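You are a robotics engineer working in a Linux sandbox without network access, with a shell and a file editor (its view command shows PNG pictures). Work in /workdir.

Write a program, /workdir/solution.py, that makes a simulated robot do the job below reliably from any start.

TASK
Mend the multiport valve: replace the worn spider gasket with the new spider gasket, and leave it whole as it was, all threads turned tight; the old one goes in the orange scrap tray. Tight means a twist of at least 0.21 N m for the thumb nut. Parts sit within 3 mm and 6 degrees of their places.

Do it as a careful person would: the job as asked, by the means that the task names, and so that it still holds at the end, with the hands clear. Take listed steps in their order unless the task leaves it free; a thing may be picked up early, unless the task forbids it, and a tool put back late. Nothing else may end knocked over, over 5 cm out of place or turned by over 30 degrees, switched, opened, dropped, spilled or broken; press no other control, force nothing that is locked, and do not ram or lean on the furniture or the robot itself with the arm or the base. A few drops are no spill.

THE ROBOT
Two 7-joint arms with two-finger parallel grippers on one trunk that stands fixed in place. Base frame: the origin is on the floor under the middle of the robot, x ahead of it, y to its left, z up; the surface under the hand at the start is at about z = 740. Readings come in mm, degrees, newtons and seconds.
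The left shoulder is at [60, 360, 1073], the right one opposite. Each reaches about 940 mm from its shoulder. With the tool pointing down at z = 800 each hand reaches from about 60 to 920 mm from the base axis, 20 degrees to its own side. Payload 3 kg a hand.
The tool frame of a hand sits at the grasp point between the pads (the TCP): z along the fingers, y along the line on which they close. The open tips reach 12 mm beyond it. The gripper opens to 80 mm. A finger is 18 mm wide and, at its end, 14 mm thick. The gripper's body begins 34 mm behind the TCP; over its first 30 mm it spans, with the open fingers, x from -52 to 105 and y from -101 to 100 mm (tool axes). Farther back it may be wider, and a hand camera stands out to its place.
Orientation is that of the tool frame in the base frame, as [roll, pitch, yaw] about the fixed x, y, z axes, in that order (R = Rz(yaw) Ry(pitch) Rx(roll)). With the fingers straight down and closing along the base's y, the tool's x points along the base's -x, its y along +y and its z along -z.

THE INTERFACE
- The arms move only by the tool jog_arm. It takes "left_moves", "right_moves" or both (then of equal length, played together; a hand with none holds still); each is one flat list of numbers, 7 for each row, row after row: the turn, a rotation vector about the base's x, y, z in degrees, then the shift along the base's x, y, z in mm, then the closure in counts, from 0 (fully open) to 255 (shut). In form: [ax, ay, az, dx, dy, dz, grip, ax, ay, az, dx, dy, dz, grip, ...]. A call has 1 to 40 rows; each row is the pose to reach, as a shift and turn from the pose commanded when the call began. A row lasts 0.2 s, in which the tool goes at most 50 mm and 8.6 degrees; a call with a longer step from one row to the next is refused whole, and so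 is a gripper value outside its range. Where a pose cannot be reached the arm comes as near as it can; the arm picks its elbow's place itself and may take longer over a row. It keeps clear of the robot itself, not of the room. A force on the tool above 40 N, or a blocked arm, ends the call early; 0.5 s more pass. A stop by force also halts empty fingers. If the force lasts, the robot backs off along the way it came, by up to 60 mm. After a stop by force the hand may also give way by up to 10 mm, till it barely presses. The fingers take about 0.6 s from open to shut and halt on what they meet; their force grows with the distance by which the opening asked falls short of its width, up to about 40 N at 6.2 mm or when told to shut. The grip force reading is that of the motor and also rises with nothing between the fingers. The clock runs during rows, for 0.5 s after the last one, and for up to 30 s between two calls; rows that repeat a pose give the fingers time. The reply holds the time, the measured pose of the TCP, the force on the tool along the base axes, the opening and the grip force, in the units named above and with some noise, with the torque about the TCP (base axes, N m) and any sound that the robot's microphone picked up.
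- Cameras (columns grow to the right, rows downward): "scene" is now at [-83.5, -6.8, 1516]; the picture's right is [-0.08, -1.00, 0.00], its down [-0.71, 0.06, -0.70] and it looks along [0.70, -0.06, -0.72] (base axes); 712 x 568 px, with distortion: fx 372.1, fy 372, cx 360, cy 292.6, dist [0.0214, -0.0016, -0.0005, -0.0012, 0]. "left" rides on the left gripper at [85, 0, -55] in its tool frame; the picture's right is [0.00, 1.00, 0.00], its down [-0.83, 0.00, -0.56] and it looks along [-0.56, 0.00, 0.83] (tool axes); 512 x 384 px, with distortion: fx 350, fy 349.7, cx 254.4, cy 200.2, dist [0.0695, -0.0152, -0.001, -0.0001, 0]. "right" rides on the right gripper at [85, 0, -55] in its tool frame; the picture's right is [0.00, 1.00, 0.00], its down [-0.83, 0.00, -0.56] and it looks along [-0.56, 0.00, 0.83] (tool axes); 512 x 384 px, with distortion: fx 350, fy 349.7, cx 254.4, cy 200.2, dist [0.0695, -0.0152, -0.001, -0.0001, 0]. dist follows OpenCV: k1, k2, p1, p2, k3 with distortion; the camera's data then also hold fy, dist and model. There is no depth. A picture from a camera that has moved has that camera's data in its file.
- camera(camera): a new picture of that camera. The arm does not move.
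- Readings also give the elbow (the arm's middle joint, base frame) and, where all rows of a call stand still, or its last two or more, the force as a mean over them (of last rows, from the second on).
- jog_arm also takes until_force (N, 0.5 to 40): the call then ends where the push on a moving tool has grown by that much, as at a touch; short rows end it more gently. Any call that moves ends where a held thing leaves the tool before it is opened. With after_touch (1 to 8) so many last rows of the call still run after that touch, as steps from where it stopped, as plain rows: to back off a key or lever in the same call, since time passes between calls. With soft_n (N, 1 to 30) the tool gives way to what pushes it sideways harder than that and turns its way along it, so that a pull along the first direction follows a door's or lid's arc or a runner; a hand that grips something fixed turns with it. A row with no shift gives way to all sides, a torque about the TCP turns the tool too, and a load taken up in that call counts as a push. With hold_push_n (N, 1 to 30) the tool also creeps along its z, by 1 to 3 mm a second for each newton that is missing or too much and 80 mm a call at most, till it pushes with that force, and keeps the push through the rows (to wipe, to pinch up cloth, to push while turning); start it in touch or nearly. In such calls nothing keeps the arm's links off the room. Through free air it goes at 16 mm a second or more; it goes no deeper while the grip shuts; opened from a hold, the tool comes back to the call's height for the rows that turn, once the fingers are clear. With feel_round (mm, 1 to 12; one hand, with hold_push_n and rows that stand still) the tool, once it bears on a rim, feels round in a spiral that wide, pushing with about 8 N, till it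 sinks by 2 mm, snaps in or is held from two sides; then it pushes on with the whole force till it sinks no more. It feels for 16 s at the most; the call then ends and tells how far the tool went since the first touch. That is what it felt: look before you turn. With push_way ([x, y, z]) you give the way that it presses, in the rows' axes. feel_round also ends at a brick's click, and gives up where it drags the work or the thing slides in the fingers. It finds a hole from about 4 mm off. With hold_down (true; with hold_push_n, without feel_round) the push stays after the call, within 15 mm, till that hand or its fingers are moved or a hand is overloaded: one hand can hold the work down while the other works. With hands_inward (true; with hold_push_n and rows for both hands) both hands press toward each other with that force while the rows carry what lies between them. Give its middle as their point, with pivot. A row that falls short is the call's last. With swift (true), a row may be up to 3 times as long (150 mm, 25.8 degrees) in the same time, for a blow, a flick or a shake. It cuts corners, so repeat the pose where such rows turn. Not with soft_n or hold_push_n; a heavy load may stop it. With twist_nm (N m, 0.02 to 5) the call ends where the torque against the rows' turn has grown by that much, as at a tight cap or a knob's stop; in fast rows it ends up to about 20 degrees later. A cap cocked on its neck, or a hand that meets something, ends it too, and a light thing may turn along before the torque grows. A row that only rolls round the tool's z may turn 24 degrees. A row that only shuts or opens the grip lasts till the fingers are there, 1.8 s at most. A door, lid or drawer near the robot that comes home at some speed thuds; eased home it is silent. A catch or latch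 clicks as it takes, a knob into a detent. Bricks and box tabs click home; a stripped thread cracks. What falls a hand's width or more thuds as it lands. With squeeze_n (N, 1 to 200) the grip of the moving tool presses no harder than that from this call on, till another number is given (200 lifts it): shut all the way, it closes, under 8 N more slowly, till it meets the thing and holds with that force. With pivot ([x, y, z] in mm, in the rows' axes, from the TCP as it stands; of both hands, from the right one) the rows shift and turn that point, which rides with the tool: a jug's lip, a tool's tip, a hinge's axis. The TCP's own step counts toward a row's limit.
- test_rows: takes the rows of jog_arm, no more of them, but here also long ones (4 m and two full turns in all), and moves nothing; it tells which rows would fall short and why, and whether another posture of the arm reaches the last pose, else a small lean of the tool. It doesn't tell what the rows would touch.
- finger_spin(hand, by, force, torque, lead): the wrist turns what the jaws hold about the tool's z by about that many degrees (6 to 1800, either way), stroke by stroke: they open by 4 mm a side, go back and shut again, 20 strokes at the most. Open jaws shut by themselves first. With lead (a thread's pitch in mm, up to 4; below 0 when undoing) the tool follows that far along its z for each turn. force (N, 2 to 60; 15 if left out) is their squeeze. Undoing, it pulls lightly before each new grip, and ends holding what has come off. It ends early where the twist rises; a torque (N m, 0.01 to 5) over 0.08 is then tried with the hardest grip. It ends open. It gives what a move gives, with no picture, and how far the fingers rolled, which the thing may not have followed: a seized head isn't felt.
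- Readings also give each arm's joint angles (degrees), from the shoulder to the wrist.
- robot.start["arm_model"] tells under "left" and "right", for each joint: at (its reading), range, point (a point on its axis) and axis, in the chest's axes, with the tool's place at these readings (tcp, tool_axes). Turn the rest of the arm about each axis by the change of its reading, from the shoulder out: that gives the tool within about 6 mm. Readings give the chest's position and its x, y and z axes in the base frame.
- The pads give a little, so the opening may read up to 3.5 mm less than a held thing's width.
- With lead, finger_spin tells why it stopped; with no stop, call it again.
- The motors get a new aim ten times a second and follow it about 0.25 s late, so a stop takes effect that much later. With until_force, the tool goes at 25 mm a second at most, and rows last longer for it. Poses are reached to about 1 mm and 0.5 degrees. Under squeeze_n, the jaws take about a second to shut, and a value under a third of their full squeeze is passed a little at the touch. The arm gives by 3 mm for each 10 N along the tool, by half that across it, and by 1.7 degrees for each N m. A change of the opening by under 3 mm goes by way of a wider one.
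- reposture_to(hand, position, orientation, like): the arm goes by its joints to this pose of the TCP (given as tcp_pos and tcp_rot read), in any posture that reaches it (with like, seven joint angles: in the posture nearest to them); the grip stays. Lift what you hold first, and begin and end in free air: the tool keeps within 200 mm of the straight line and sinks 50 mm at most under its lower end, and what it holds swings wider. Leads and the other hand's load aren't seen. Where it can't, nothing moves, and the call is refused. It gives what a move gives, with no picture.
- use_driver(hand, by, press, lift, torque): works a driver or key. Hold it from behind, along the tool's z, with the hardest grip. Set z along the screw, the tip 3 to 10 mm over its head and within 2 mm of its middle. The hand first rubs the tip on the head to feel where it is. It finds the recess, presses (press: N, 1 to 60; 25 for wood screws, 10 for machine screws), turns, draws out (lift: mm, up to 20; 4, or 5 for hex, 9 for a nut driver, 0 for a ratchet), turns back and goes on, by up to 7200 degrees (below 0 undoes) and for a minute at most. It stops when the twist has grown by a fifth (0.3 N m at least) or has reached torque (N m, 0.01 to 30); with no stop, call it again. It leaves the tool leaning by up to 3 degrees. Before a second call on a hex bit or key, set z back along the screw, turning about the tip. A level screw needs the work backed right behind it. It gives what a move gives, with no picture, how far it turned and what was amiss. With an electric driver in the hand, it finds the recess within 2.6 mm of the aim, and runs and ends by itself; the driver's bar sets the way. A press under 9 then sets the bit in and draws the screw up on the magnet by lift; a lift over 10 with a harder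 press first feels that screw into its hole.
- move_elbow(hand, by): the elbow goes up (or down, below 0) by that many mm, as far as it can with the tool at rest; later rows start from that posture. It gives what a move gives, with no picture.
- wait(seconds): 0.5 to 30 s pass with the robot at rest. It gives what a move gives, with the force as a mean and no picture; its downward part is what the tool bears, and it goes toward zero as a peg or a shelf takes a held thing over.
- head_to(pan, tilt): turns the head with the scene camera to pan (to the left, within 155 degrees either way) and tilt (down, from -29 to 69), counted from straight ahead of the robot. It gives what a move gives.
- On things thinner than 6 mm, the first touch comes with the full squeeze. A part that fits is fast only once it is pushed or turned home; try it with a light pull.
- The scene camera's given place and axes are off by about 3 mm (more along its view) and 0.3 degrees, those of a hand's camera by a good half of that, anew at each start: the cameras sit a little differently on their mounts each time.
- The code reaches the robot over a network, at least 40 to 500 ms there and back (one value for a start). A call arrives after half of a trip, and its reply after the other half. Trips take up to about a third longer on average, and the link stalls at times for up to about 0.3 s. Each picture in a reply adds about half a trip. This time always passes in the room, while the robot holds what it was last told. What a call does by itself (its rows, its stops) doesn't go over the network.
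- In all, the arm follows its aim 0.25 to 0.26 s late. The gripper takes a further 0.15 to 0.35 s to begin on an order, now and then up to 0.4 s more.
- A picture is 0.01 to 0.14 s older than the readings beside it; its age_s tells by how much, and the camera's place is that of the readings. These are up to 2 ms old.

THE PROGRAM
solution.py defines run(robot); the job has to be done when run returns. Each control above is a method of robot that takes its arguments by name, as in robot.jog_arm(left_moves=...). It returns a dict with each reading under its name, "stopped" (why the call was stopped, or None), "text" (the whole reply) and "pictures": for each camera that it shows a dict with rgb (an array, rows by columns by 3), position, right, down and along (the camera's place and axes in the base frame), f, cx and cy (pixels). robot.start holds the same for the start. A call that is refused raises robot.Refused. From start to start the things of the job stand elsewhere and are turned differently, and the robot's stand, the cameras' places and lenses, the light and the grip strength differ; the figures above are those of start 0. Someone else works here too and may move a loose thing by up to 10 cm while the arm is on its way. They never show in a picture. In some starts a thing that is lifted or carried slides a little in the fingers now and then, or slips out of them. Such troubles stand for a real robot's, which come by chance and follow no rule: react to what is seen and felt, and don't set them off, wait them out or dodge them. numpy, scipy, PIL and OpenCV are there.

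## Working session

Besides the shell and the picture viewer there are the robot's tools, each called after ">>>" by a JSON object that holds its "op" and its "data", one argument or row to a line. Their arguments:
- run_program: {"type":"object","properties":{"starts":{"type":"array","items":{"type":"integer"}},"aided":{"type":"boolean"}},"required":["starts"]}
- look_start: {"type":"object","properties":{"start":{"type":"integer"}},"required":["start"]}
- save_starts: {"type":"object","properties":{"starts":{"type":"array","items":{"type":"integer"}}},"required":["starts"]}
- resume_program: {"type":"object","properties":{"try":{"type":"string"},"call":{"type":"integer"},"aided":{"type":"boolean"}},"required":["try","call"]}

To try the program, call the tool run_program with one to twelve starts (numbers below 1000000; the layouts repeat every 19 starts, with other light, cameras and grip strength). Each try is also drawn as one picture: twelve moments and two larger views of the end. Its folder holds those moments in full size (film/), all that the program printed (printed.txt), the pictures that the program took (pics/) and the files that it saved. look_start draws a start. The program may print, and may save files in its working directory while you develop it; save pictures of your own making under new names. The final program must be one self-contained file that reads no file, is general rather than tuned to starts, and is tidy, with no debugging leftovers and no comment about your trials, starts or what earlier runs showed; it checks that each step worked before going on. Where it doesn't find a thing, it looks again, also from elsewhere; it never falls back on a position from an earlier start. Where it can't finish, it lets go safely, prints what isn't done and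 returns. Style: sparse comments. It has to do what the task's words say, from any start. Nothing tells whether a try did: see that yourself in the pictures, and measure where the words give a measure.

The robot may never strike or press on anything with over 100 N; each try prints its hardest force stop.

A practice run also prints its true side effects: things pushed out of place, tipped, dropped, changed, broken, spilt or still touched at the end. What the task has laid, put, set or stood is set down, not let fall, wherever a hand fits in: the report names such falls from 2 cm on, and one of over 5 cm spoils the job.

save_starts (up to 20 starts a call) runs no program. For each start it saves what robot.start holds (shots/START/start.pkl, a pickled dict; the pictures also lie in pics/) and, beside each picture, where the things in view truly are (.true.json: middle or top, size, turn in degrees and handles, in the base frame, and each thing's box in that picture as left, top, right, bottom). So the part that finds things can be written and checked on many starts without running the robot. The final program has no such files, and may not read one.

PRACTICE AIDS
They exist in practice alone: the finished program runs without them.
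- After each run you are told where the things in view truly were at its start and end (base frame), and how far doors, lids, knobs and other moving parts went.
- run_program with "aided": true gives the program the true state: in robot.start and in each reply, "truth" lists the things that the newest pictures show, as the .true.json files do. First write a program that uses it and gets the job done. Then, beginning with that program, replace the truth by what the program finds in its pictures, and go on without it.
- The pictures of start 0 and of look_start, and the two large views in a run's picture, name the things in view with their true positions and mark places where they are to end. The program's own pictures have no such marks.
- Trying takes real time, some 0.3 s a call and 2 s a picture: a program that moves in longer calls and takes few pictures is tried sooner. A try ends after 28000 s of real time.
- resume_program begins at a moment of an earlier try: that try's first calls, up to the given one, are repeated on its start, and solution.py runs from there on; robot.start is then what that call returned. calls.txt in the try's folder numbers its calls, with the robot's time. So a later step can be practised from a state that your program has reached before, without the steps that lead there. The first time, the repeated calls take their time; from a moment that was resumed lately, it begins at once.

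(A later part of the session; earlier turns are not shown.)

```bash
cd /workdir; grep -n "Refused\|Traceback" runs/047_start709/log.txt | head; n=$(grep -n "Traceback" runs/047_start709/log.txt | head -1 | cut -d: -f1); sed -n "$((n-14)),$((n))p" runs/047_start709/log.txt | cut -c1-260; sed -n 1100,1734p solution.py
```

```text
271:Traceback (most recent call last):
292:Refused: row 1 steps farther than a row can; nothing moved
-- spot cover [712.25 700.67 740.13] yaw -105.1 tilt 0.0 q [0.87 0.24 0.09 0.08]
-- locate cover [712.25 700.67 740.13] yaw -105.1 tilt 0.0  | est-true [0.09 0.21 0.63] dyaw -0.1 true [708.0, 685.0, 763.0] yaw 255.0 tilt 0
** FUMBLE -74 5
#170 574.8 jog left_mo=23 p[688.3 611.9 813.7] r[-179.8 0.0 74.9] F[0.2 -0.2 0.4] Mz0.01 w40.0 g0.0 J[-35 43 14] j7 -118.1
#171 579.5 jog left_mo=20,until_f=3 p[688.1 612.1 753.6] r[-179.8 0.0 74.9] F[-0.9 -0.2 0.9] Mz0.0 w40.0 g0.0 J[-33 50 13] j7 -117.3
#172 581.8 jog left_mo=2,squeeze=5 p[688.1 612.2 753.6] r[-179.8 0.0 74.9] F[0.2 0.7 -0.2] Mz0.0 w26.1 g6.3 J[-33 50 13] j7 -117.3
#173 590.1 jog left_mo=38 p[688.4 612.3 944.0] r[-179.6 -30.1 74.8] F[0.2 0.6 -1.3] Mz0.03 w26.1 g5.2 J[-16 25 -3] j7 -91.8
#174 591.7 jog left_mo=2,squeeze=200 p[688.4 612.4 944.0] r[-179.6 -30.0 74.8] F[-0.4 0.0 -2.9] Mz0.01 w25.8 g37.4 J[-16 25 -3] j7 -92.0
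#175 594.8 jog left_mo=13 p[715.7 712.7 930.3] r[180.0 22.0 74.7] F[0.4 -0.4 -2.3] Mz-0.01 w25.8 g37.5 J[-37 67 15] j7 -134.8
     >> left hand out of reach, approached as far as the arm can: row 12 (row 12: the arm is stretched; short by 7.0 mm and 3.0 degrees)
#176 595.8 jog left_mo=2 p[715.7 713.1 930.5] r[180.0 21.9 74.8] F[0.7 0.1 -1.2] Mz0.0 w25.8 g37.3 J[-37 67 15] j7 -134.8
#177 597.5 jog left_mo=40,until_f=2.5 p[715.1 717.3 919.1] r[180.0 21.9 74.8] F[-0.5 -0.1 -2.1] Mz-0.03 w25.8 g37.3 J[-37 71 14] j7 -135.3
     >> left hand out of reach, approached as far as the arm can: row 4 (row 4: the arm is stretched; short by 5.0 mm and 0.0 degrees)
REFUSED jog_arm row 1 steps farther than a row can; nothing moved
Traceback (most recent call last):

class Planner(Bench):
    """Where parts can go and how the hands can take them."""
    chance = np.random.default_rng(0)

    def stance(self, part, pose, grip, margin=0.0):
        """Of a part's equal poses, the one that its arm takes best with this grip, and its merit."""
        others = self.posts(but=part)
        around = others[others[:, 3] > pose[2, 3] + 2]
        options = []
        for P in turned(pose, range(0, 360, part.symmetry)):
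            T = P @ grip
            least, unhandy = part.arm.ease(T)
            if least > margin:
                least = min(least, clearance(apply(T, fingers(part.jaws)), around) - 3,
                            clearance(part.arm.body(T), np.vstack([others, placed(part.posts, P)])) - 3)
            least -= margin
            options.append((least if least <= 0 else 100 + min(least, 10) - unhandy, P))
        return max(options, key=lambda option: option[0])

    def shun(self, part):
        """Strikes out the places round the one where a held part has met something."""
        self.places = self.places[np.linalg.norm((self.places - self.out.p)[:, :2], axis=1) > part.radius + 40]

    def best_grip(self, part):
        """The best usual grip on a part where it stands that also serves at its goal: merit, pose, grip."""
        options = []
        for place, yaw in part.grips:
            for lean in part.leans:
                grip = tool_at(place, yaw, lean)
                merit, pose = self.stance(part, part.pose, grip)
                if part.goal is not None:
                    merit = min(merit, self.stance(part, part.goal, grip)[0])
                options.append((merit - abs(lean) if merit > 0 else merit, pose, grip))
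        return max(options, key=lambda option: option[0])

    def choose_grip(self, part):
        merit, part.pose, part.grip = self.best_grip(part)
        if merit <= 0:
            raise Mishap(f'the hand cannot get at the {part.name}')

    def handy_places(self, part):
        """The places that the part's arm reaches; first those near its seat and far from the edge."""
        reach = np.linalg.norm((self.places - part.arm.shoulder)[:, :2], axis=1)
        cost = np.linalg.norm(self.places - part.seat[:3, 3], axis=1)
        cost += 3 * (reach - 730).clip(0) + 4 * (150 - self.brink(self.places[:, :2])).clip(0)
        return self.places[[i for i in np.argsort(cost) if reach[i] < 785]]

    def berth(self, part, grip, taken, margin):
        """The handiest place where the part and the hand have room, as a pose and a footprint."""
        places, footprint = self.handy_places(part), part.posts + [(0, 0, 22, 0)]
        for turn in turned(pose_at(0, yaw_of(self.valve)), part.parked):
            free = places
            for x, y, r, _ in placed(footprint, turn):
                points = free + (x, y, 0)
                free = free[np.minimum(self.room(points[:, :2]), beside(points, taken).min(1)) > r + margin]
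            for place in free[:300]:
                merit, pose = self.stance(part, pose_at(place) @ turn, grip, margin=10)
                if merit > 0:
                    return pose, placed(footprint, pose)
        return None, None

    def vacancy(self, part):
        """A bare place for the part that leaves room for those still to come off; what rolls chooses first."""
        coming = [t for t in self.things if t.fitted and t is not part and not isinstance(t, Gasket)]
        queue = sorted([part] + coming, key=lambda other: -other.size)
        nuts_first = sorted(queue, key=lambda other: not isinstance(other, Nut))
        for wanted in (nuts_first, queue, [other for other in queue if other.size >= part.size], [part]):
            for margins in ((35, 22, 10), (22, 10), (10,)):
                taken, plan = self.posts(but=part)[1:], {}
                for other in wanted:
                    grip = part.grip if other is part else tool_at(*other.grips[0])
                    berths = (self.berth(other, grip, taken, margin) for margin in margins)
                    plan[other], footprint = next((b for b in berths if b[0] is not None), (None, None))
                    if footprint is None:
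                        break
                    taken = np.vstack([taken, footprint])
                else:
                    return plan[part]
        return None

    def choose_berth(self, part):
        """Where a part is to wait; the other arm takes over if its own has no room for it."""
        for arm in sorted((self.left, self.right), key=lambda arm: arm is not part.arm):
            part.arm = arm
            merit, part.pose, part.grip = self.best_grip(part)
            berth = self.vacancy(part) if merit > 0 else None
            if berth is not None:
                return berth
        raise Mishap(f'there is no room for the {part.name}')

    def first_reached(self, arm, options):
        """The best of (merit, tool pose, ...) that the arm gets to, or None."""
        for option in sorted(options, key=lambda option: -option[0])[:20]:
            self.bring_out(arm)
            if arm.reaches(self.route(arm, option[1])[1:]):
                return option
        return None

    def pickups(self, arm, part):
        """Ways to take a part however it lies: merit, tool pose, opening and grip."""
        posts = self.posts(but=part)
        posts = posts[beside(apply(part.pose, part.hull), posts).min(0) < 170]
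        lifts = np.arange(0, part.hull[:, 2].max() / 4, 1.5)[:7]
        strays = sorted(product(part.twists, part.shoves, lifts), key=lambda s: np.abs(s).sum())
        for grip in part.holds() if len(part.balked) < 3 else ():
            exact = part.pose @ grip
            p, yaw, lean = arm.aim(exact)
            if abs(exact[2, 1]) > 0.5 or not -56 < lean < 30 or part.clearance(apply(exact, HAND)) < 1:
                continue
            tip = lean_of(grip) if abs(grip[2, 1]) < 0.5 else 180
            worth = -100 * (not -61 < tip < 46) - abs(tip) / 3 - max(abs(tip) - 120, 0)
            worth -= abs(lean) / 4 + 40 * abs(exact[2, 1])
            worth -= 60 * sum(np.allclose(exact[:3, :3], T[:3, :3], atol=0.4) for T in part.balked)
            for turn, shove, lift in strays:
                T = tool_at(p + UP * lift, yaw + turn, lean) @ pose_at((0, shove, 0))
                (spare, unhandy), jaws = arm.ease(T), min(part.jaws + 8 + 2 * abs(shove), 80)
                if spare < 4:
                    continue
                free = min(clearance(apply(T, fingers(jaws)), posts), clearance(arm.body(T), posts) - 3)
                if free > 0.3:
                    merit = worth - abs(turn) - abs(shove) - lift + min(free, spare - 4, 8) - unhandy
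                    yield merit + self.chance.normal(0, 3), T, jaws, grip @ pose_at(exact[2, :3] * lift)
                    break

    def strokes(self, arm, part, wanted):
        """Those of the wanted strokes for which the hand and the part have room: merit, tool pose, opening, shift."""
        posts, hull = self.posts(but=part), apply(part.pose, part.hull)
        posts = posts[beside(hull, posts).min(0) < 230]
        walls = posts[1:][posts[1:, 3] > hull[:, 2].min() + 8]

        def room(shift):
            return beside(hull + shift, walls).min(1, initial=60).mean()

        def worth(shift):
            end = part.middle(part.pose) + shift
            return room(shift) - max(flat(end - arm.shoulder) - 700, 0) - max(100 - self.brink(end[:2])[0], 0)

        def is_free(T, jaws, way):
            hand = np.vstack([arm.body(T), apply(T, fingers(jaws))])
            return (all(arm.spare(pose_at(s) @ T) > 4 and clearance(hand + s, posts) > 2 for s in way)
                    and part.clearance(apply(T, HAND)) > 3 and arm.ease(T)[0] > 4)

        options, ranked = [], [(worth(shift) + self.chance.normal(0, 3), shift, hands) for shift, hands in wanted]
        for merit, shift, hands in sorted(ranked, key=lambda stroke: -stroke[0]):
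            way = np.linspace(0, shift, 5)
            if len(options) < 30 and min(map(room, way)) > min(room(0) - 1, 25):
                options += [(merit - abs(lean_of(T)) / 4 - jaws / 10 - arm.ease(T)[1], T, jaws, shift)
                            for T, jaws in islice((hand for hand in hands if is_free(*hand, way)), 15)]
        return options

    def layings(self, arm, part, place):
        """Ways to put the load on a place, upright if the hand can, else with its top toward its arm."""
        posts, tips = self.posts()[1:], fingers(part.jaws + 8)
        for lean in {0, arm.lean, *np.clip(lean_of(part.grip), -45, (10, 20, 28, 34))}:
            for yaw in range(0, 360, 15):
                T = tool_at(0, yaw, lean)
                hull = apply(T @ inv(part.grip), part.hull)
                T[:3, 3] = place - (*hull[:, :2].mean(0), hull[:, 2].min())
                pose, hull = T @ inv(part.grip), hull + T[:3, 3]
                hand = np.vstack([arm.body(T) - UP * 3, apply(T, tips) + UP * 3])
                spare, unhandy = arm.ease(T)
                if (spare < 5 or hand[:, 2].min() < self.table or self.room(hull[:, :2]).min() <= 0
                        or clearance(np.vstack([hand, hull]), posts) < 8):
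                    continue
                if tilt_of(pose) < 45:
                    amiss = 2 * tilt_of(pose) + abs(wrap(yaw_of(pose) - yaw_of(self.valve), part.symmetry)) / 8
                else:
                    amiss = 120 + abs(tilt_of(pose) - 82) + 40 * pose[:3, 2] @ polar(1, arm.bearing(place))
                    amiss += np.ptp(hull[:, 2])
                yield self.chance.normal(0, 2) - amiss - unhandy, T

    def setdowns(self, arm, part):
        """Ways to put the load on a roomy place: merit and tool pose."""
        places, options = self.places, []
        free = np.minimum(self.room(places[:, :2]) + 20, beside(places, self.posts()[1:]).min(1)).clip(0, 140)
        reach = np.array([np.linalg.norm((places - a.shoulder)[:, :2], axis=1) for a in (arm, part.arm)])
        worth = free / 3 - np.linalg.norm(places - arm.p, axis=1) / 20
        worth -= (reach.max(0) - 730).clip(0) / 2 + (150 - self.brink(places[:, :2])).clip(0) / 3
        order = [i for i in np.argsort(-worth) if free[i] > part.radius + 8 and reach[0, i] < 800][:500]
        for i in order[::len(order) // 80 + 1]:
            options += [(worth[i] + merit, T) for merit, T in self.layings(arm, part, places[i])]
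            if len(options) > 400:
                break
        return options

    def arcs(self, arm, part, way, yaw):
        """Ways to let a hanging part down over its edge, at a roomy place or where it lies: merit and tool poses."""
        ends, others = sorted(self.setdowns(arm, part), key=lambda option: -option[0])[:60], self.posts(but=part)[1:]
        for pose in turned(levelled(part.pose, self.table), range(0, 360, 15)):
            ends.append((min(clearance(apply(pose, part.hull), others), 20) - 100, pose @ part.grip))
        points = [polar(part.span, swing, min(swing, 30)) for swing in range(70, -1, -10)]
        for merit, end in ends:
            p, heading, _ = arm.aim(end)
            hinge = p + polar(way * part.span, heading)
            path = [tool_at(hinge + polar(-way * x, heading, z), heading, way * lean) for x, z, lean in points]
            if self.brink(hinge[:2])[0] > 20:
                yield merit - abs(heading - yaw) / 10, raised(path[0], 45), *path

    def turnovers(self, arm, part):
        """Ways to turn a part over like a page: merit, tool pose, grip as it hangs and the arcs that lay it down."""
        posts = self.posts(but=part)

        def is_free(T):
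            hand = np.vstack([arm.body(T), apply(T, fingers(part.ear + 20))])
            return arm.ease(T)[0] > 4 and clearance(hand, posts) > 1

        for pinch, way in part.pinches():
            exact, part.grip = part.pose @ pinch, raised(pinch, 10)
            p, yaw, _ = arm.aim(exact)
            T = tool_at(p, yaw)
            if abs(exact[2, 1]) < 0.4 and is_free(T) and is_free(tool_at(p + UP * part.span, yaw, -30 * way)):
                arcs = [option for option in self.arcs(arm, part, way, yaw) if all(map(is_free, option[1:]))]
                if arcs:
                    merit = max(option[0] for option in arcs) + len(arcs) / 2 - 100 * abs(exact[2, 1])
                    yield merit, T, pinch @ nudge([0, 0, 0, 0, -75 * way, 0]), arcs


# ---------------------------------------------------------------- handling

class Hands(Planner):
    """Taking, setting down, fitting and turning."""
    TWIST, PINCH = 0.36, 3.5

    def descend(self, arm, part, T, short):
        """Lowers the open fingers round a part; they may stop short by so much."""
        arm.settle(raised(T, part.top + 22 - T[2, 3]))
        arm.go(T[:3, 3], step=4, until_force=5)
        if arm.p[2] > T[2, 3] + short:
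            raise Mishap(f'the fingers have landed on something at the {part.name}')

    def reach_for(self, part):
        """Brings the open fingers round a part, after a last look from close by if it stands loose."""
        arm = part.arm
        view = None if part.fitted else self.locate(arm, part, [part.pose])
        self.choose_grip(part)
        T = part.pose @ part.grip
        self.travel(arm, raised(T, part.top + 22 - T[2, 3]), part.jaws)
< truncated lines 257-317 >
....load
        p, yaw, lean = arm.aim(self.hover(arm, goal, 25))
        rows = arm.leg(arm.leg([], p + UP * 10, yaw, lean, step=5, turn=3), p - UP * 10, step=2)
        if arm.play(rows, until_force=3.5) or arm.p[2] > p[2] + 6:
            self.shun(part)
            raise Mishap(f'the {part.name} has not come down where it should')
        self.release(arm)
        part.pose = levelled(part.pose, goal[2, 3])
        self.back_off(arm, part)

    def sink(self, arm, part, T):
        """Lowers the load toward tool pose T, feeling for the way in; tells whether it got there."""
        for _ in range(3):
            arm.go(np.append(arm.p[:2], T[2, 3] - 5), step=2, until_force=5)
            gap = arm.p[2] - T[2, 3]
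            if gap < 1.8:
                break
            arm.go(rest=2, hold_push_n=9, feel_round=4, push_way=[0, 0, -1])
            if arm.p[2] - T[2, 3] > gap - 1.5:
                break
        return -3 < arm.p[2] - T[2, 3] < part.leeway[1]

    def seat(self, arm, part):
        for _ in range(3):
            T = self.hover(arm, part.seat, part.entry + 24, part.aside)
            ready = raised(T, part.entry + 4)
            if arm.go(*arm.aim(ready), step=5, rest=1, until_force=6):
                arm.settle(ready)
            if self.sink(arm, part, T):
                break
            arm.go(np.append(arm.p[:2], T[2, 3] + part.entry + 8), step=5)
        else:
            raise Mishap(f'the {part.name} does not go home')
        self.release(arm)
        part.pose, part.fitted = part.seat, True

    def inspect(self, arm, part):
        """Looks whether a part that has been let go sits in its place."""
        view, model, home = arm.snap(), part.outline_at(part.seat), raised(part.seat, -part.run)
        part.pose, share = fit([view], model, home, (3,) * 6, pose_at(part.middle(home)))
        if share < part.plain or not part.lies_at(part.seat):
            part.pose = home
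            self.find(part)
        if not part.lies_at(part.seat):
            raise Mishap(f'the {part.name} does not sit right')
        part.pose = part.seat

    def swing(self, arm, p, lean):
        """The yaws between which the hand can turn a nut."""
        if abs(lean) < 15:
            return arm.yaw_range(p)
        back, posts = arm.bearing(p) - 180 * arm.sign, self.posts()
        poses = {yaw: tool_at(p, yaw, lean) for yaw in back + arm.sign * np.arange(-33, 46, 2)}
        yaws = [yaw for yaw, T in poses.items() if clearance(apply(T, HAND), posts) > 3 and arm.spare(T) > 6]
        if len(yaws) < 10:
            raise Mishap('the hand has no room to turn')
        return min(yaws), max(yaws)

    def regrip(self, arm, nut, p, yaw, lean, then=None):
        """Lets go of a nut, takes it again at yaw and undoes it up to the yaw then."""
        pace, options = (23, {}) if abs(lean) < 15 else (16, {'swift': True})
        rows = arm.leg(arm.leg([], lean=lean), jaws=nut.jaws)
        rows = arm.leg(arm.leg(rows, p, yaw, turn=pace), jaws=0)
        if then is not None:
            rows = arm.leg(rows, p + UP * (then - yaw) / 360 * nut.pitch, then, turn=pace)
        if not arm.play(rows, **options) and abs(arm.yaw - yaw) > 3:
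            raise Mishap(f'the hand has met something at the {nut.name}')
        self.check_hold(arm, nut)

    def unscrew(self, arm, nut):
        p, handy, lean = arm.aim(nut.pose @ nut.grip)
        low, high = self.swing(arm, p, lean)
        limit = min(nut.turned, 0) - nut.thread
        while nut.turned > limit:
            if nut.turned <= 0:
                self.regrip(arm, nut, p, handy, lean)
                if arm.rises(p + UP * 7, step=2, until_force=10):
                    nut.turned = 0
                    return
                arm.go(p)
            self.regrip(arm, nut, p, low, lean, then=high)
            nut.turned -= high - low
        raise Mishap(f'the {nut.name} does not come free')

    def stands_twist(self, arm, nut, p, yaw, lean):
        """Turns a nut on in small steps; tells whether it bears the full twist at rest."""
        self.regrip(arm, nut, p, yaw, lean)
        for _ in range(13):
            arm.go(yaw=arm.yaw - 3, rest=3)
            nut.turned += 3
            if arm.reading('moment')[2] > self.TWIST:
                return True
        return False

    def screw(self, arm, nut):
        self.choose_grip(nut)
        p, _, lean = arm.aim(nut.pose @ nut.grip)
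        if abs(lean - arm.lean) > 15:
            self.back_off(arm, nut)
            self.reach_for(nut)
        arm.go(p, lean=lean)
        low, high = self.swing(arm, p, lean)
        nut.turned = 0
        while nut.turned < 1.6 * nut.thread:
            self.regrip(arm, nut, p, high, lean)
            pace = 8 if abs(lean) > 15 else 23 if nut.turned < nut.thread - 700 else 12
            free = arm.go(p - UP * (high - low) / 360 * nut.pitch, low, turn=pace, twist_nm=self.TWIST)
            nut.turned += high - arm.yaw
            if not free and self.stands_twist(arm, nut, p, (low + high) / 2 + 20, lean):
                arm.set_jaws(nut.jaws)
                if nut.turned < 0.8 * nut.thread:
                    raise Mishap(f'the {nut.name} jams on its way down')
                return
        raise Mishap(f'the {nut.name} does not get tight')

    def lay(self, arm):
        """Sets the load down on a free place, or where it is if there is none."""
        part = arm.load
        for _ in range(3):
            option = self.first_reached(arm, self.setdowns(arm, part))
            level = option[1][2, 3] if option else self.table + 25
            if option:
                self.travel(arm, raised(option[1], 25))
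            arm.go(np.append(arm.p[:2], level - 15), step=2, until_force=3.5)
            if not option or arm.p[2] < level + 10:
                break
            self.shun(part)
        self.release(arm)
        self.back_off(arm, part)

    def free_hand(self):
        arm = self.out
        if arm and arm.load:
            self.lay(arm)
        elif arm:
            arm.set_jaws(arm.opening + 14)
            arm.go(arm.p + UP * 30, step=10)

    def look_round(self, part):
        """Sees where the loose things near a part are now."""
        for other in self.things:
            if other is not part and not other.fitted and apart(other.pose, part.pose) < 250:
                view = self.look(self.out, apply(other.pose, (0, 0, 15)))
                pose = view and self.spot(view, other, other.pose)
                if pose is not None:
                    other.pose = pose

    def pick_up(self, arm, part, T, jaws, grip):
        part.grip = grip
        part.balked.append(part.pose @ grip)
        self.travel(arm, raised(T, part.top + 22 - T[2, 3]), jaws)
        self.descend(arm, part, T, 6)
        arm.set_jaws(0)
        self.check_hold(arm, part, 0.35 * part.width)
        self.lift(arm, part, part.entry + 8)

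    def stroke(self, arm, part, T, jaws, shift):
        """Lowers the fingers at a part and draws them along; if they land on it, they press lightly."""
        over, part.balked = raised(T, part.top + 22 - T[2, 3]), []
        self.travel(arm, over, jaws)
        arm.settle(over)
        if arm.go(T[:3, 3], step=2, until_force=3):
            arm.go(arm.p + shift, step=3, until_force=10)
        else:
            arm.go(arm.p + shift, step=2, rest=5, hold_push_n=6, push_way=[0, 0, -1])
        self.back_off(arm, part)

    def let_down(self, arm, path):
        """Follows an arc, with a light pinch from the first touch on; tells whether it got to the end."""
        self.travel(arm, path[0])
        for T in path[1:]:
            if not arm.go(*arm.aim(T), step=3, until_force=3):
                if arm.squeeze == self.PINCH:
                    break
                arm.set_jaws(0, self.PINCH)
        return arm.p[2] < path[-1][2, 3] + 35

    def turn_over(self, arm, part, T, grip, arcs):
        """Lifts a part in a light pinch till it hangs, tips it on in a firm one and lets it down over its edge."""
        self.travel(arm, raised(T, part.top + 22 - T[2, 3]), part.ear + 20)
        self.descend(arm, part, T, 4)
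        arm.set_jaws(0)
        self.check_hold(arm, part, 4, part.ear)
        arm.load, part.grip = part, grip
        for _ in range(3):
            arm.set_jaws(0, self.PINCH)
            arm.go(np.append(arm.p[:2], T[2, 3] + part.span), lean=-lean_of(arcs[0][1]), step=5, until_force=15)
            arm.set_jaws(0)
            _, *path = self.first_reached(arm, arcs) or arcs[-1]
            if self.let_down(arm, path):
                break
            arcs = [option for option in arcs if apart(option[1], path[0]) > 60] or arcs
        self.release(arm)
        part.pose = levelled(part.pose, self.table)
        self.back_off(arm, part)

    def tackle(self, part):
        """Turns a part right way up, or else picks it up, or else draws it into the open."""
        means = [(self.turn_over, lambda arm: self.turnovers(arm, part)),
                 (self.stroke, lambda arm: self.strokes(arm, part, part.rolls())),
                 (self.pick_up, lambda arm: self.pickups(arm, part)),
                 (self.stroke, lambda arm: self.strokes(arm, part, part.drags()))]
        for (action, ways), arm in product(means, self.nearest(part, part.pose[:3, 3])):
            option = self.first_reached(arm, ways(arm))
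            if option:
                return action(arm, part, *option[1:])
        part.balked = []
        raise Mishap(f'the hands cannot get at the {part.name}')

    def rescue(self, part):
        """Finds a part that has gone astray and brings it to where the work can go on with it."""
        for _ in range(6):
            self.find(part)
            self.look_round(part)
            seated, height = pose_at(part.seat[:3, 3], yaw_of(part.pose)), part.pose[2, 3] - self.table
            part.fitted = part.lies_at(seated)
            standing = levelled(part.pose, self.table + (height if 2.5 < height < 40 else 0))
            if part.fitted or part.lies_at(standing) and part.astray < 3:
                part.pose = seated if part.fitted else standing
                if self.best_grip(part)[0] > 0:
                    return
            self.tackle(part)
            if part.arm.load and isinstance(part, Gasket) and self.stance(part, part.goal, part.grip)[0] > 0:
                return
            if self.out.load:
                self.lay(self.out)
        raise Mishap(f'the {part.name} cannot be stood up')


# ---------------------------------------------------------------- the job

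class Job(Hands):
    def __init__(self, robot):
        super().__init__(robot)
        self.handle, self.cover, self.rotor = Handle('handle'), Cover('cover'), Rotor('rotor')
        self.nuts = [Nut(f'thumb nut {i + 1}') for i in range(len(NUT_ANGLES))]
        self.worn, self.new, self.tray = Gasket('worn gasket'), Gasket('new gasket'), Tray('scrap tray')
        above = [self.handle, *self.nuts, self.cover, self.rotor]
        self.steps = [(self.take_off, part) for part in above] + [(self.scrap, self.worn)]
        self.steps += [(self.put_on, part) for part in [self.new] + above[::-1]]

    def prepare(self):
        self.things = []
        near, scene = self.survey()
        offsets = dict(zip(self.nuts, [polar(STUD_CIRCLE, a) for a in NUT_ANGLES]))
        for part in (self.handle, *self.nuts, self.cover, self.rotor, self.worn):
            part.pose = part.seat = self.valve @ pose_at(offsets.get(part, 0) + UP * part.level)
            part.arm, part.fitted = near, True
            self.things.append(part)
        for nut, angle in zip(self.nuts[1:], NUT_ANGLES[1:]):
            arm = self.left if angle > 0 else self.right
            if arm.spare(nut.seat @ tool_at(*nut.grips[0])) > 20:
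                nut.arm = arm
        self.handle.pose = self.handle.seat @ nudge([0, 0, 0.3, 0, -3, 0])
        self.tray.pose = self.worn.goal = self.glimpses(scene, self.tray, self.table, 1)[0]
        self.things.append(self.tray)
        self.new.pose = self.glimpses(scene, self.new, self.table + 20, 1)[0]
        for part, place in ((self.worn, self.tray.pose), (self.new, self.new.pose)):
            part.arm = self.left if place[1, 3] > self.valve[1, 3] else self.right
        self.locate(self.new.arm, self.new, self.leads(self.new, self.table + 20))
        self.new.seat = self.worn.seat
        self.fixtures = np.vstack([self.fixtures, placed(BOARD_POSTS, self.new.pose)])
        self.things.append(self.new)

    def take_off(self, part):
        berth = self.choose_berth(part)
        self.reach_for(part)
        self.take(part)
        self.set_down(part.arm, berth)

    def is_scrapped(self, part):
        self.locate(part.arm, self.tray, self.leads(self.tray, self.table))
        self.locate(part.arm, part, [part.pose])
        inside = (inv(self.tray.pose) @ part.pose)[:3, 3]
        return np.abs(inside[:2]).max() < 25 and inside[2] < self.tray.floor + 6

    def scrap(self, part):
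        if not part.arm.load:
            self.locate(part.arm, self.tray, self.leads(self.tray, self.table))
            part.goal = pose_at(apply(self.tray.pose, UP * self.tray.floor), yaw_of(self.valve))
            self.reach_for(part)
            self.take(part)
        self.set_down(part.arm, part.goal)
        if not self.is_scrapped(part):
            raise Mishap(f'the {part.name} is not in the tray')

    def put_on(self, part):
        part.goal = part.seat
        if not part.arm.load:
            self.reach_for(part)
            self.take(part)
        self.seat(part.arm, part)
        if isinstance(part, Nut):
            self.screw(part.arm, part)
        self.back_off(part.arm, part)
        self.inspect(part.arm, part)

    def attempt(self, step, part):
        if part.astray:
            self.rescue(part)
        part.astray += 1
        step(part)
        part.astray = 0

    def persist(self, tries, action, *arguments):
        for i in range(tries):
            try:
                if i:
                    self.free_hand()
                return action(*arguments)
            except (Mishap, self.robot.Refused) as trouble:
                print(f'Trouble: {trouble}.')
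        raise Impasse('the trouble keeps coming back')

    def clear_away(self):
        if self.out:
            self.free_hand()
            self.withdraw(self.out)

    def work(self):
        self.persist(3, self.prepare)
        while self.steps:
            self.persist(8, self.attempt, *self.steps[0])
            del self.steps[0]


def run(robot):
    job = Job(robot)
    try:
        job.work()
    except Impasse as impasse:
        undone = [f"{step.__name__.replace('_', ' ')} the {part.name}" for step, part in job.steps]
        print(f"Stopped: {impasse}. Not done: {', '.join(undone)}.")
    try:
        job.persist(4, job.clear_away)
    except Impasse:
        print('Not done: the hands are not clear.')
```

>>> {"op": "run_program", "data": {
  "starts": [772,773,774,775,776,777,778,779,780,781,782,783]
}}

```text
start 772: the program ran to its end; ended at 1172 s after 411 calls; force stops 0; side effects: none; picture: runs/048_start772/film.png
truly, at the start (base frame, mm): new spider gasket middle [783.0, -326.0, 763.0], turned -80.0 degrees; valve cover middle [796.0, -60.0, 851.0], turned -90.0 degrees; valve handle middle [744.0, -60.0, 887.0], turned -90.0 degrees; thumb nut middle [872.0, -60.0, 853.0], turned -90.0 degrees; thumb nut middle [727.0, 15.0, 853.0], turned -90.0 degrees; thumb nut middle [727.0, -135.0, 853.0], turned -90.0 degrees; scrap top [800.0, 340.0, 744.0], turned -90.0 degrees; gasket board middle [782.0, -326.0, 750.0], turned -80.0 degrees
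truly, at the end (base frame, mm): valve cover middle [796.0, -60.0, 851.0], turned -90.0 degrees; valve handle middle [744.0, -60.0, 888.0], turned -90.0 degrees; thumb nut middle [872.0, -60.0, 853.0], turned -37.0 degrees; thumb nut middle [727.0, 15.0, 853.0], turned 105.0 degrees; thumb nut middle [727.0, -135.0, 853.0], turned 108.0 degrees; worn spider gasket middle [801.0, 338.0, 747.0], turned -89.0 degrees; scrap top [800.0, 340.0, 744.0], turned -90.0 degrees

start 773: the program ran to its end; ended at 1219 s after 416 calls; force stops 0; side effects: none; picture: runs/048_start773/film.png
truly, at the start (base frame, mm): new spider gasket middle [837.0, -473.0, 763.0], turned -122.0 degrees; valve cover middle [796.0, -110.0, 851.0], turned -90.0 degrees; valve handle middle [744.0, -110.0, 887.0], turned -90.0 degrees; thumb nut middle [872.0, -110.0, 853.0], turned -90.0 degrees; thumb nut middle [727.0, -35.0, 853.0], turned -90.0 degrees; thumb nut middle [727.0, -186.0, 853.0], turned -90.0 degrees; scrap top [800.0, 290.0, 744.0], turned -90.0 degrees
truly, at the end (base frame, mm): valve cover middle [796.0, -111.0, 851.0], turned -90.0 degrees; valve handle middle [743.0, -111.0, 888.0], turned -90.0 degrees; thumb nut middle [872.0, -110.0, 853.0], turned -3.0 degrees; thumb nut middle [727.0, -35.0, 853.0], turned 111.0 degrees; thumb nut middle [727.0, -186.0, 853.0], turned 110.0 degrees; worn spider gasket middle [800.0, 290.0, 747.0], turned -89.0 degrees; scrap top [799.0, 288.0, 744.0], turned -90.0 degrees
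Trouble: the handle is no longer where it was.

start 774: the program ran to its end; ended at 935 s after 332 calls; force stops 0; side effects: none; picture: runs/048_start774/film.png
truly, at the start (base frame, mm): new spider gasket middle [781.0, -551.0, 763.0], turned -54.0 degrees; valve cover middle [696.0, -160.0, 851.0], turned -90.0 degrees; valve handle middle [644.0, -160.0, 887.0], turned -90.0 degrees; thumb nut middle [772.0, -160.0, 853.0], turned -90.0 degrees; thumb nut middle [627.0, -85.0, 853.0], turned -90.0 degrees; thumb nut middle [627.0, -235.0, 853.0], turned -90.0 degrees; scrap top [700.0, 240.0, 744.0], turned -90.0 degrees; orange scrap tray middle [700.0, 240.0, 752.0], turned -90.0 degrees
truly, at the end (base frame, mm): valve cover middle [697.0, -160.0, 851.0], turned -90.0 degrees; valve handle middle [643.0, -160.0, 888.0], turned -90.0 degrees; thumb nut middle [772.0, -160.0, 853.0], turned 136.0 degrees; thumb nut middle [627.0, -85.0, 853.0], turned 100.0 degrees; thumb nut middle [627.0, -235.0, 853.0], turned 104.0 degrees; worn spider gasket middle [697.0, 238.0, 747.0], turned -91.0 degrees; scrap top [700.0, 240.0, 744.0], turned -90.0 degrees
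Trouble: the thumb nut 1 is no longer where it was.

start 775: the program ran to its end; ended at 1252 s after 447 calls; force stops 0; side effects: none; picture: runs/048_start775/film.png
truly, at the start (base frame, mm): new spider gasket middle [761.0, -419.0, 763.0], turned -96.0 degrees; valve cover middle [746.0, -110.0, 851.0], turned -90.0 degrees; valve handle middle [694.0, -110.0, 887.0], turned -90.0 degrees; thumb nut middle [822.0, -110.0, 853.0], turned -90.0 degrees; thumb nut middle [677.0, -35.0, 853.0], turned -90.0 degrees; thumb nut middle [677.0, -185.0, 853.0], turned -90.0 degrees; scrap top [750.0, 290.0, 744.0], turned -90.0 degrees; orange scrap tray middle [750.0, 290.0, 752.0], turned -90.0 degrees; gasket board middle [760.0, -419.0, 750.0], turned -96.0 degrees
truly, at the end (base frame, mm): valve cover middle [746.0, -111.0, 851.0], turned -90.0 degrees; valve handle middle [694.0, -111.0, 888.0], turned -90.0 degrees; thumb nut middle [822.0, -110.0, 853.0], turned -4.0 degrees; thumb nut middle [677.0, -35.0, 853.0], turned 104.0 degrees; thumb nut middle [677.0, -185.0, 853.0], turned 94.0 degrees; worn spider gasket middle [750.0, 289.0, 747.0], turned -90.0 degrees; scrap top [750.0, 290.0, 744.0], turned -90.0 degrees
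Trouble: the rotor does not sit right.
Trouble: the cover has slipped out.

start 776: the program ran to its end; ended at 1013 s after 350 calls; force stops 0; side effects: none; picture: runs/048_start776/film.png
truly, at the start (base frame, mm): new spider gasket middle [778.0, -493.0, 763.0], turned -72.0 degrees; valve cover middle [746.0, -110.0, 851.0], turned -90.0 degrees; valve handle middle [694.0, -110.0, 887.0], turned -90.0 degrees; thumb nut middle [822.0, -110.0, 853.0], turned -90.0 degrees; thumb nut middle [677.0, -35.0, 853.0], turned -90.0 degrees; thumb nut middle [677.0, -185.0, 853.0], turned -90.0 degrees; scrap top [750.0, 290.0, 744.0], turned -90.0 degrees; orange scrap tray middle [750.0, 290.0, 752.0], turned -90.0 degrees
truly, at the end (base frame, mm): valve cover middle [747.0, -110.0, 851.0], turned -90.0 degrees; valve handle middle [694.0, -110.0, 888.0], turned -90.0 degrees; thumb nut middle [822.0, -110.0, 853.0], turned -11.0 degrees; thumb nut middle [677.0, -35.0, 853.0], turned 105.0 degrees; thumb nut middle [677.0, -185.0, 853.0], turned 105.0 degrees; worn spider gasket middle [748.0, 289.0, 747.0], turned -90.0 degrees; scrap top [750.0, 290.0, 744.0], turned -90.0 degrees
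Trouble: the worn gasket has slipped out.

start 777: the program ran to its end; ended at 969 s after 344 calls; force stops 0; side effects: none; picture: runs/048_start777/film.png
truly, at the start (base frame, mm): new spider gasket middle [753.0, -397.0, 763.0], turned -123.0 degrees; valve cover middle [697.0, 40.0, 851.0], turned -90.0 degrees; valve handle middle [644.0, 40.0, 887.0], turned -90.0 degrees; thumb nut middle [772.0, 40.0, 853.0], turned -90.0 degrees; thumb nut middle [627.0, 115.0, 853.0], turned -90.0 degrees; thumb nut middle [627.0, -36.0, 853.0], turned -90.0 degrees; scrap top [700.0, 440.0, 744.0], turned -90.0 degrees; leaflet middle [918.0, -44.0, 873.0], turned -87.0 degrees; orange scrap tray middle [700.0, 440.0, 752.0], turned -90.0 degrees; gasket board middle [753.0, -396.0, 750.0], turned -123.0 degrees
truly, at the end (base frame, mm): valve cover middle [696.0, 40.0, 851.0], turned -90.0 degrees; valve handle middle [643.0, 41.0, 888.0], turned -90.0 degrees; thumb nut middle [772.0, 40.0, 853.0], turned 114.0 degrees; thumb nut middle [627.0, 115.0, 853.0], turned 115.0 degrees; thumb nut middle [627.0, -36.0, 853.0], turned 109.0 degrees; worn spider gasket middle [698.0, 439.0, 747.0], turned -18.0 degrees; scrap top [700.0, 440.0, 744.0], turned -90.0 degrees

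start 778: the program ran to its end; ended at 966 s after 343 calls; force stops 0; side effects: none; picture: runs/048_start778/film.png
truly, at the start (base frame, mm): new spider gasket middle [663.0, -371.0, 763.0], turned -82.0 degrees; valve cover middle [696.0, -60.0, 851.0], turned -90.0 degrees; valve handle middle [644.0, -60.0, 887.0], turned -90.0 degrees; thumb nut middle [772.0, -60.0, 853.0], turned -90.0 degrees; thumb nut middle [627.0, 15.0, 853.0], turned -90.0 degrees; thumb nut middle [627.0, -136.0, 853.0], turned -90.0 degrees; scrap top [700.0, 340.0, 744.0], turned -90.0 degrees; gasket board middle [662.0, -371.0, 750.0], turned -82.0 degrees; orange scrap tray middle [700.0, 340.0, 752.0], turned -90.0 degrees
truly, at the end (base frame, mm): valve cover middle [696.0, -60.0, 851.0], turned -90.0 degrees; valve handle middle [644.0, -60.0, 888.0], turned -90.0 degrees; thumb nut middle [772.0, -60.0, 853.0], turned 104.0 degrees; thumb nut middle [627.0, 15.0, 853.0], turned 101.0 degrees; thumb nut middle [627.0, -136.0, 853.0], turned 103.0 degrees; worn spider gasket middle [700.0, 340.0, 747.0], turned -90.0 degrees; scrap top [701.0, 340.0, 744.0], turned -90.0 degrees

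start 779: the program ran to its end; ended at 936 s after 335 calls; force stops 0; side effects: none; picture: runs/048_start779/film.png
truly, at the start (base frame, mm): new spider gasket middle [660.0, -497.0, 763.0], turned -120.0 degrees; valve cover middle [696.0, -110.0, 851.0], turned -90.0 degrees; valve handle middle [644.0, -110.0, 887.0], turned -90.0 degrees; thumb nut middle [772.0, -110.0, 853.0], turned -90.0 degrees; thumb nut middle [627.0, -35.0, 853.0], turned -90.0 degrees; thumb nut middle [627.0, -186.0, 853.0], turned -90.0 degrees; scrap top [700.0, 290.0, 744.0], turned -90.0 degrees
truly, at the end (base frame, mm): valve cover middle [695.0, -110.0, 851.0], turned -90.0 degrees; valve handle middle [642.0, -111.0, 888.0], turned -90.0 degrees; thumb nut middle [772.0, -110.0, 853.0], turned 94.0 degrees; thumb nut middle [627.0, -35.0, 853.0], turned 105.0 degrees; thumb nut middle [627.0, -186.0, 853.0], turned 95.0 degrees; worn spider gasket middle [698.0, 291.0, 747.0], turned -90.0 degrees; scrap top [700.0, 290.0, 744.0], turned -90.0 degrees; gasket board middle [659.0, -496.0, 750.0], turned -120.0 degrees

start 780: the program ran to its end; ended at 1243 s after 413 calls; force stops 0; side effects: none; picture: runs/048_start780/film.png
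truly, at the start (base frame, mm): new spider gasket middle [686.0, -444.0, 763.0], turned -90.0 degrees; valve cover middle [696.0, -60.0, 851.0], turned -90.0 degrees; valve handle middle [644.0, -60.0, 887.0], turned -90.0 degrees; thumb nut middle [772.0, -60.0, 853.0], turned -90.0 degrees; thumb nut middle [627.0, 15.0, 853.0], turned -90.0 degrees; thumb nut middle [627.0, -136.0, 853.0], turned -90.0 degrees; scrap top [700.0, 340.0, 744.0], turned -90.0 degrees; gasket board middle [686.0, -444.0, 750.0], turned -90.0 degrees
truly, at the end (base frame, mm): valve cover middle [696.0, -60.0, 851.0], turned -90.0 degrees; valve handle middle [643.0, -61.0, 888.0], turned -90.0 degrees; thumb nut middle [772.0, -60.0, 853.0], turned 114.0 degrees; thumb nut middle [627.0, 15.0, 853.0], turned 125.0 degrees; thumb nut middle [627.0, -136.0, 853.0], turned 164.0 degrees; worn spider gasket middle [700.0, 340.0, 747.0], turned -90.0 degrees; scrap top [700.0, 340.0, 744.0], turned -90.0 degrees
Trouble: the handle has slipped out.
Trouble: the new gasket has slipped out.

start 781: the program ran to its end; ended at 956 s after 346 calls; force stops 1, the hardest at 45 N; side effects: none; picture: runs/048_start781/film.png
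truly, at the start (base frame, mm): new spider gasket middle [840.0, -533.0, 763.0], turned -65.0 degrees; valve cover middle [746.0, -110.0, 851.0], turned -90.0 degrees; valve handle middle [694.0, -110.0, 887.0], turned -90.0 degrees; thumb nut middle [822.0, -110.0, 853.0], turned -90.0 degrees; thumb nut middle [677.0, -35.0, 853.0], turned -90.0 degrees; thumb nut middle [677.0, -186.0, 853.0], turned -90.0 degrees; scrap top [750.0, 290.0, 744.0], turned -90.0 degrees; orange scrap tray middle [750.0, 290.0, 752.0], turned -90.0 degrees
truly, at the end (base frame, mm): valve cover middle [746.0, -110.0, 851.0], turned -90.0 degrees; valve handle middle [693.0, -110.0, 888.0], turned -90.0 degrees; thumb nut middle [822.0, -110.0, 853.0], turned 101.0 degrees; thumb nut middle [677.0, -35.0, 853.0], turned 96.0 degrees; thumb nut middle [677.0, -186.0, 853.0], turned 112.0 degrees; worn spider gasket middle [750.0, 291.0, 747.0], turned -90.0 degrees; scrap top [751.0, 290.0, 744.0], turned -90.0 degrees

start 782: the program ran to its end; ended at 1014 s after 382 calls; force stops 0; side effects: none; picture: runs/048_start782/film.png
truly, at the start (base frame, mm): new spider gasket middle [662.0, -486.0, 763.0], turned -82.0 degrees; valve cover middle [696.0, -110.0, 851.0], turned -90.0 degrees; valve handle middle [644.0, -110.0, 887.0], turned -90.0 degrees; thumb nut middle [772.0, -110.0, 853.0], turned -90.0 degrees; thumb nut middle [627.0, -35.0, 853.0], turned -90.0 degrees; thumb nut middle [627.0, -186.0, 853.0], turned -90.0 degrees; scrap top [700.0, 290.0, 744.0], turned -90.0 degrees; orange scrap tray middle [700.0, 290.0, 752.0], turned -90.0 degrees
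truly, at the end (base frame, mm): valve cover middle [696.0, -110.0, 851.0], turned -90.0 degrees; valve handle middle [644.0, -111.0, 888.0], turned -89.0 degrees; thumb nut middle [772.0, -110.0, 853.0], turned 102.0 degrees; thumb nut middle [627.0, -35.0, 853.0], turned 115.0 degrees; thumb nut middle [627.0, -186.0, 853.0], turned 118.0 degrees; worn spider gasket middle [698.0, 289.0, 747.0], turned -90.0 degrees; scrap top [701.0, 289.0, 744.0], turned -90.0 degrees; gasket board middle [661.0, -487.0, 750.0], turned -81.0 degrees
Trouble: the new gasket has slipped out.
Trouble: the cover has slipped out.

start 783: the program ran to its end; ended at 1130 s after 399 calls; force stops 0; side effects: none; picture: runs/048_start783/film.png
truly, at the start (base frame, mm): new spider gasket middle [814.0, -385.0, 763.0], turned -103.0 degrees; valve cover middle [796.0, -110.0, 851.0], turned -90.0 degrees; valve handle middle [744.0, -110.0, 887.0], turned -90.0 degrees; thumb nut middle [872.0, -110.0, 853.0], turned -90.0 degrees; thumb nut middle [727.0, -35.0, 853.0], turned -90.0 degrees; thumb nut middle [727.0, -186.0, 853.0], turned -90.0 degrees; scrap top [800.0, 290.0, 744.0], turned -90.0 degrees
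truly, at the end (base frame, mm): valve cover middle [797.0, -111.0, 851.0], turned -90.0 degrees; valve handle middle [745.0, -110.0, 888.0], turned -90.0 degrees; thumb nut middle [872.0, -110.0, 853.0], turned 49.0 degrees; thumb nut middle [727.0, -35.0, 853.0], turned 105.0 degrees; thumb nut middle [727.0, -186.0, 853.0], turned 122.0 degrees; worn spider gasket middle [800.0, 289.0, 747.0], turned -89.0 degrees; scrap top [800.0, 288.0, 744.0], turned -90.0 degrees
```

```bash
cd /workdir; ls runs/048_start781; grep -n -i "stop\|force" runs/048_start781/calls.txt | grep -v until_force | head -20 | cut -c1-250; head -5 runs/048_start781/calls.txt | cut -c1-250
```

```text
calls.txt
film
film.png
pics
printed.txt
solution.py
1 3.4 s jog_arm
2 6.0 s jog_arm
3 7.1 s head_to
4 7.2 s camera
5 13.4 s jog_arm
```

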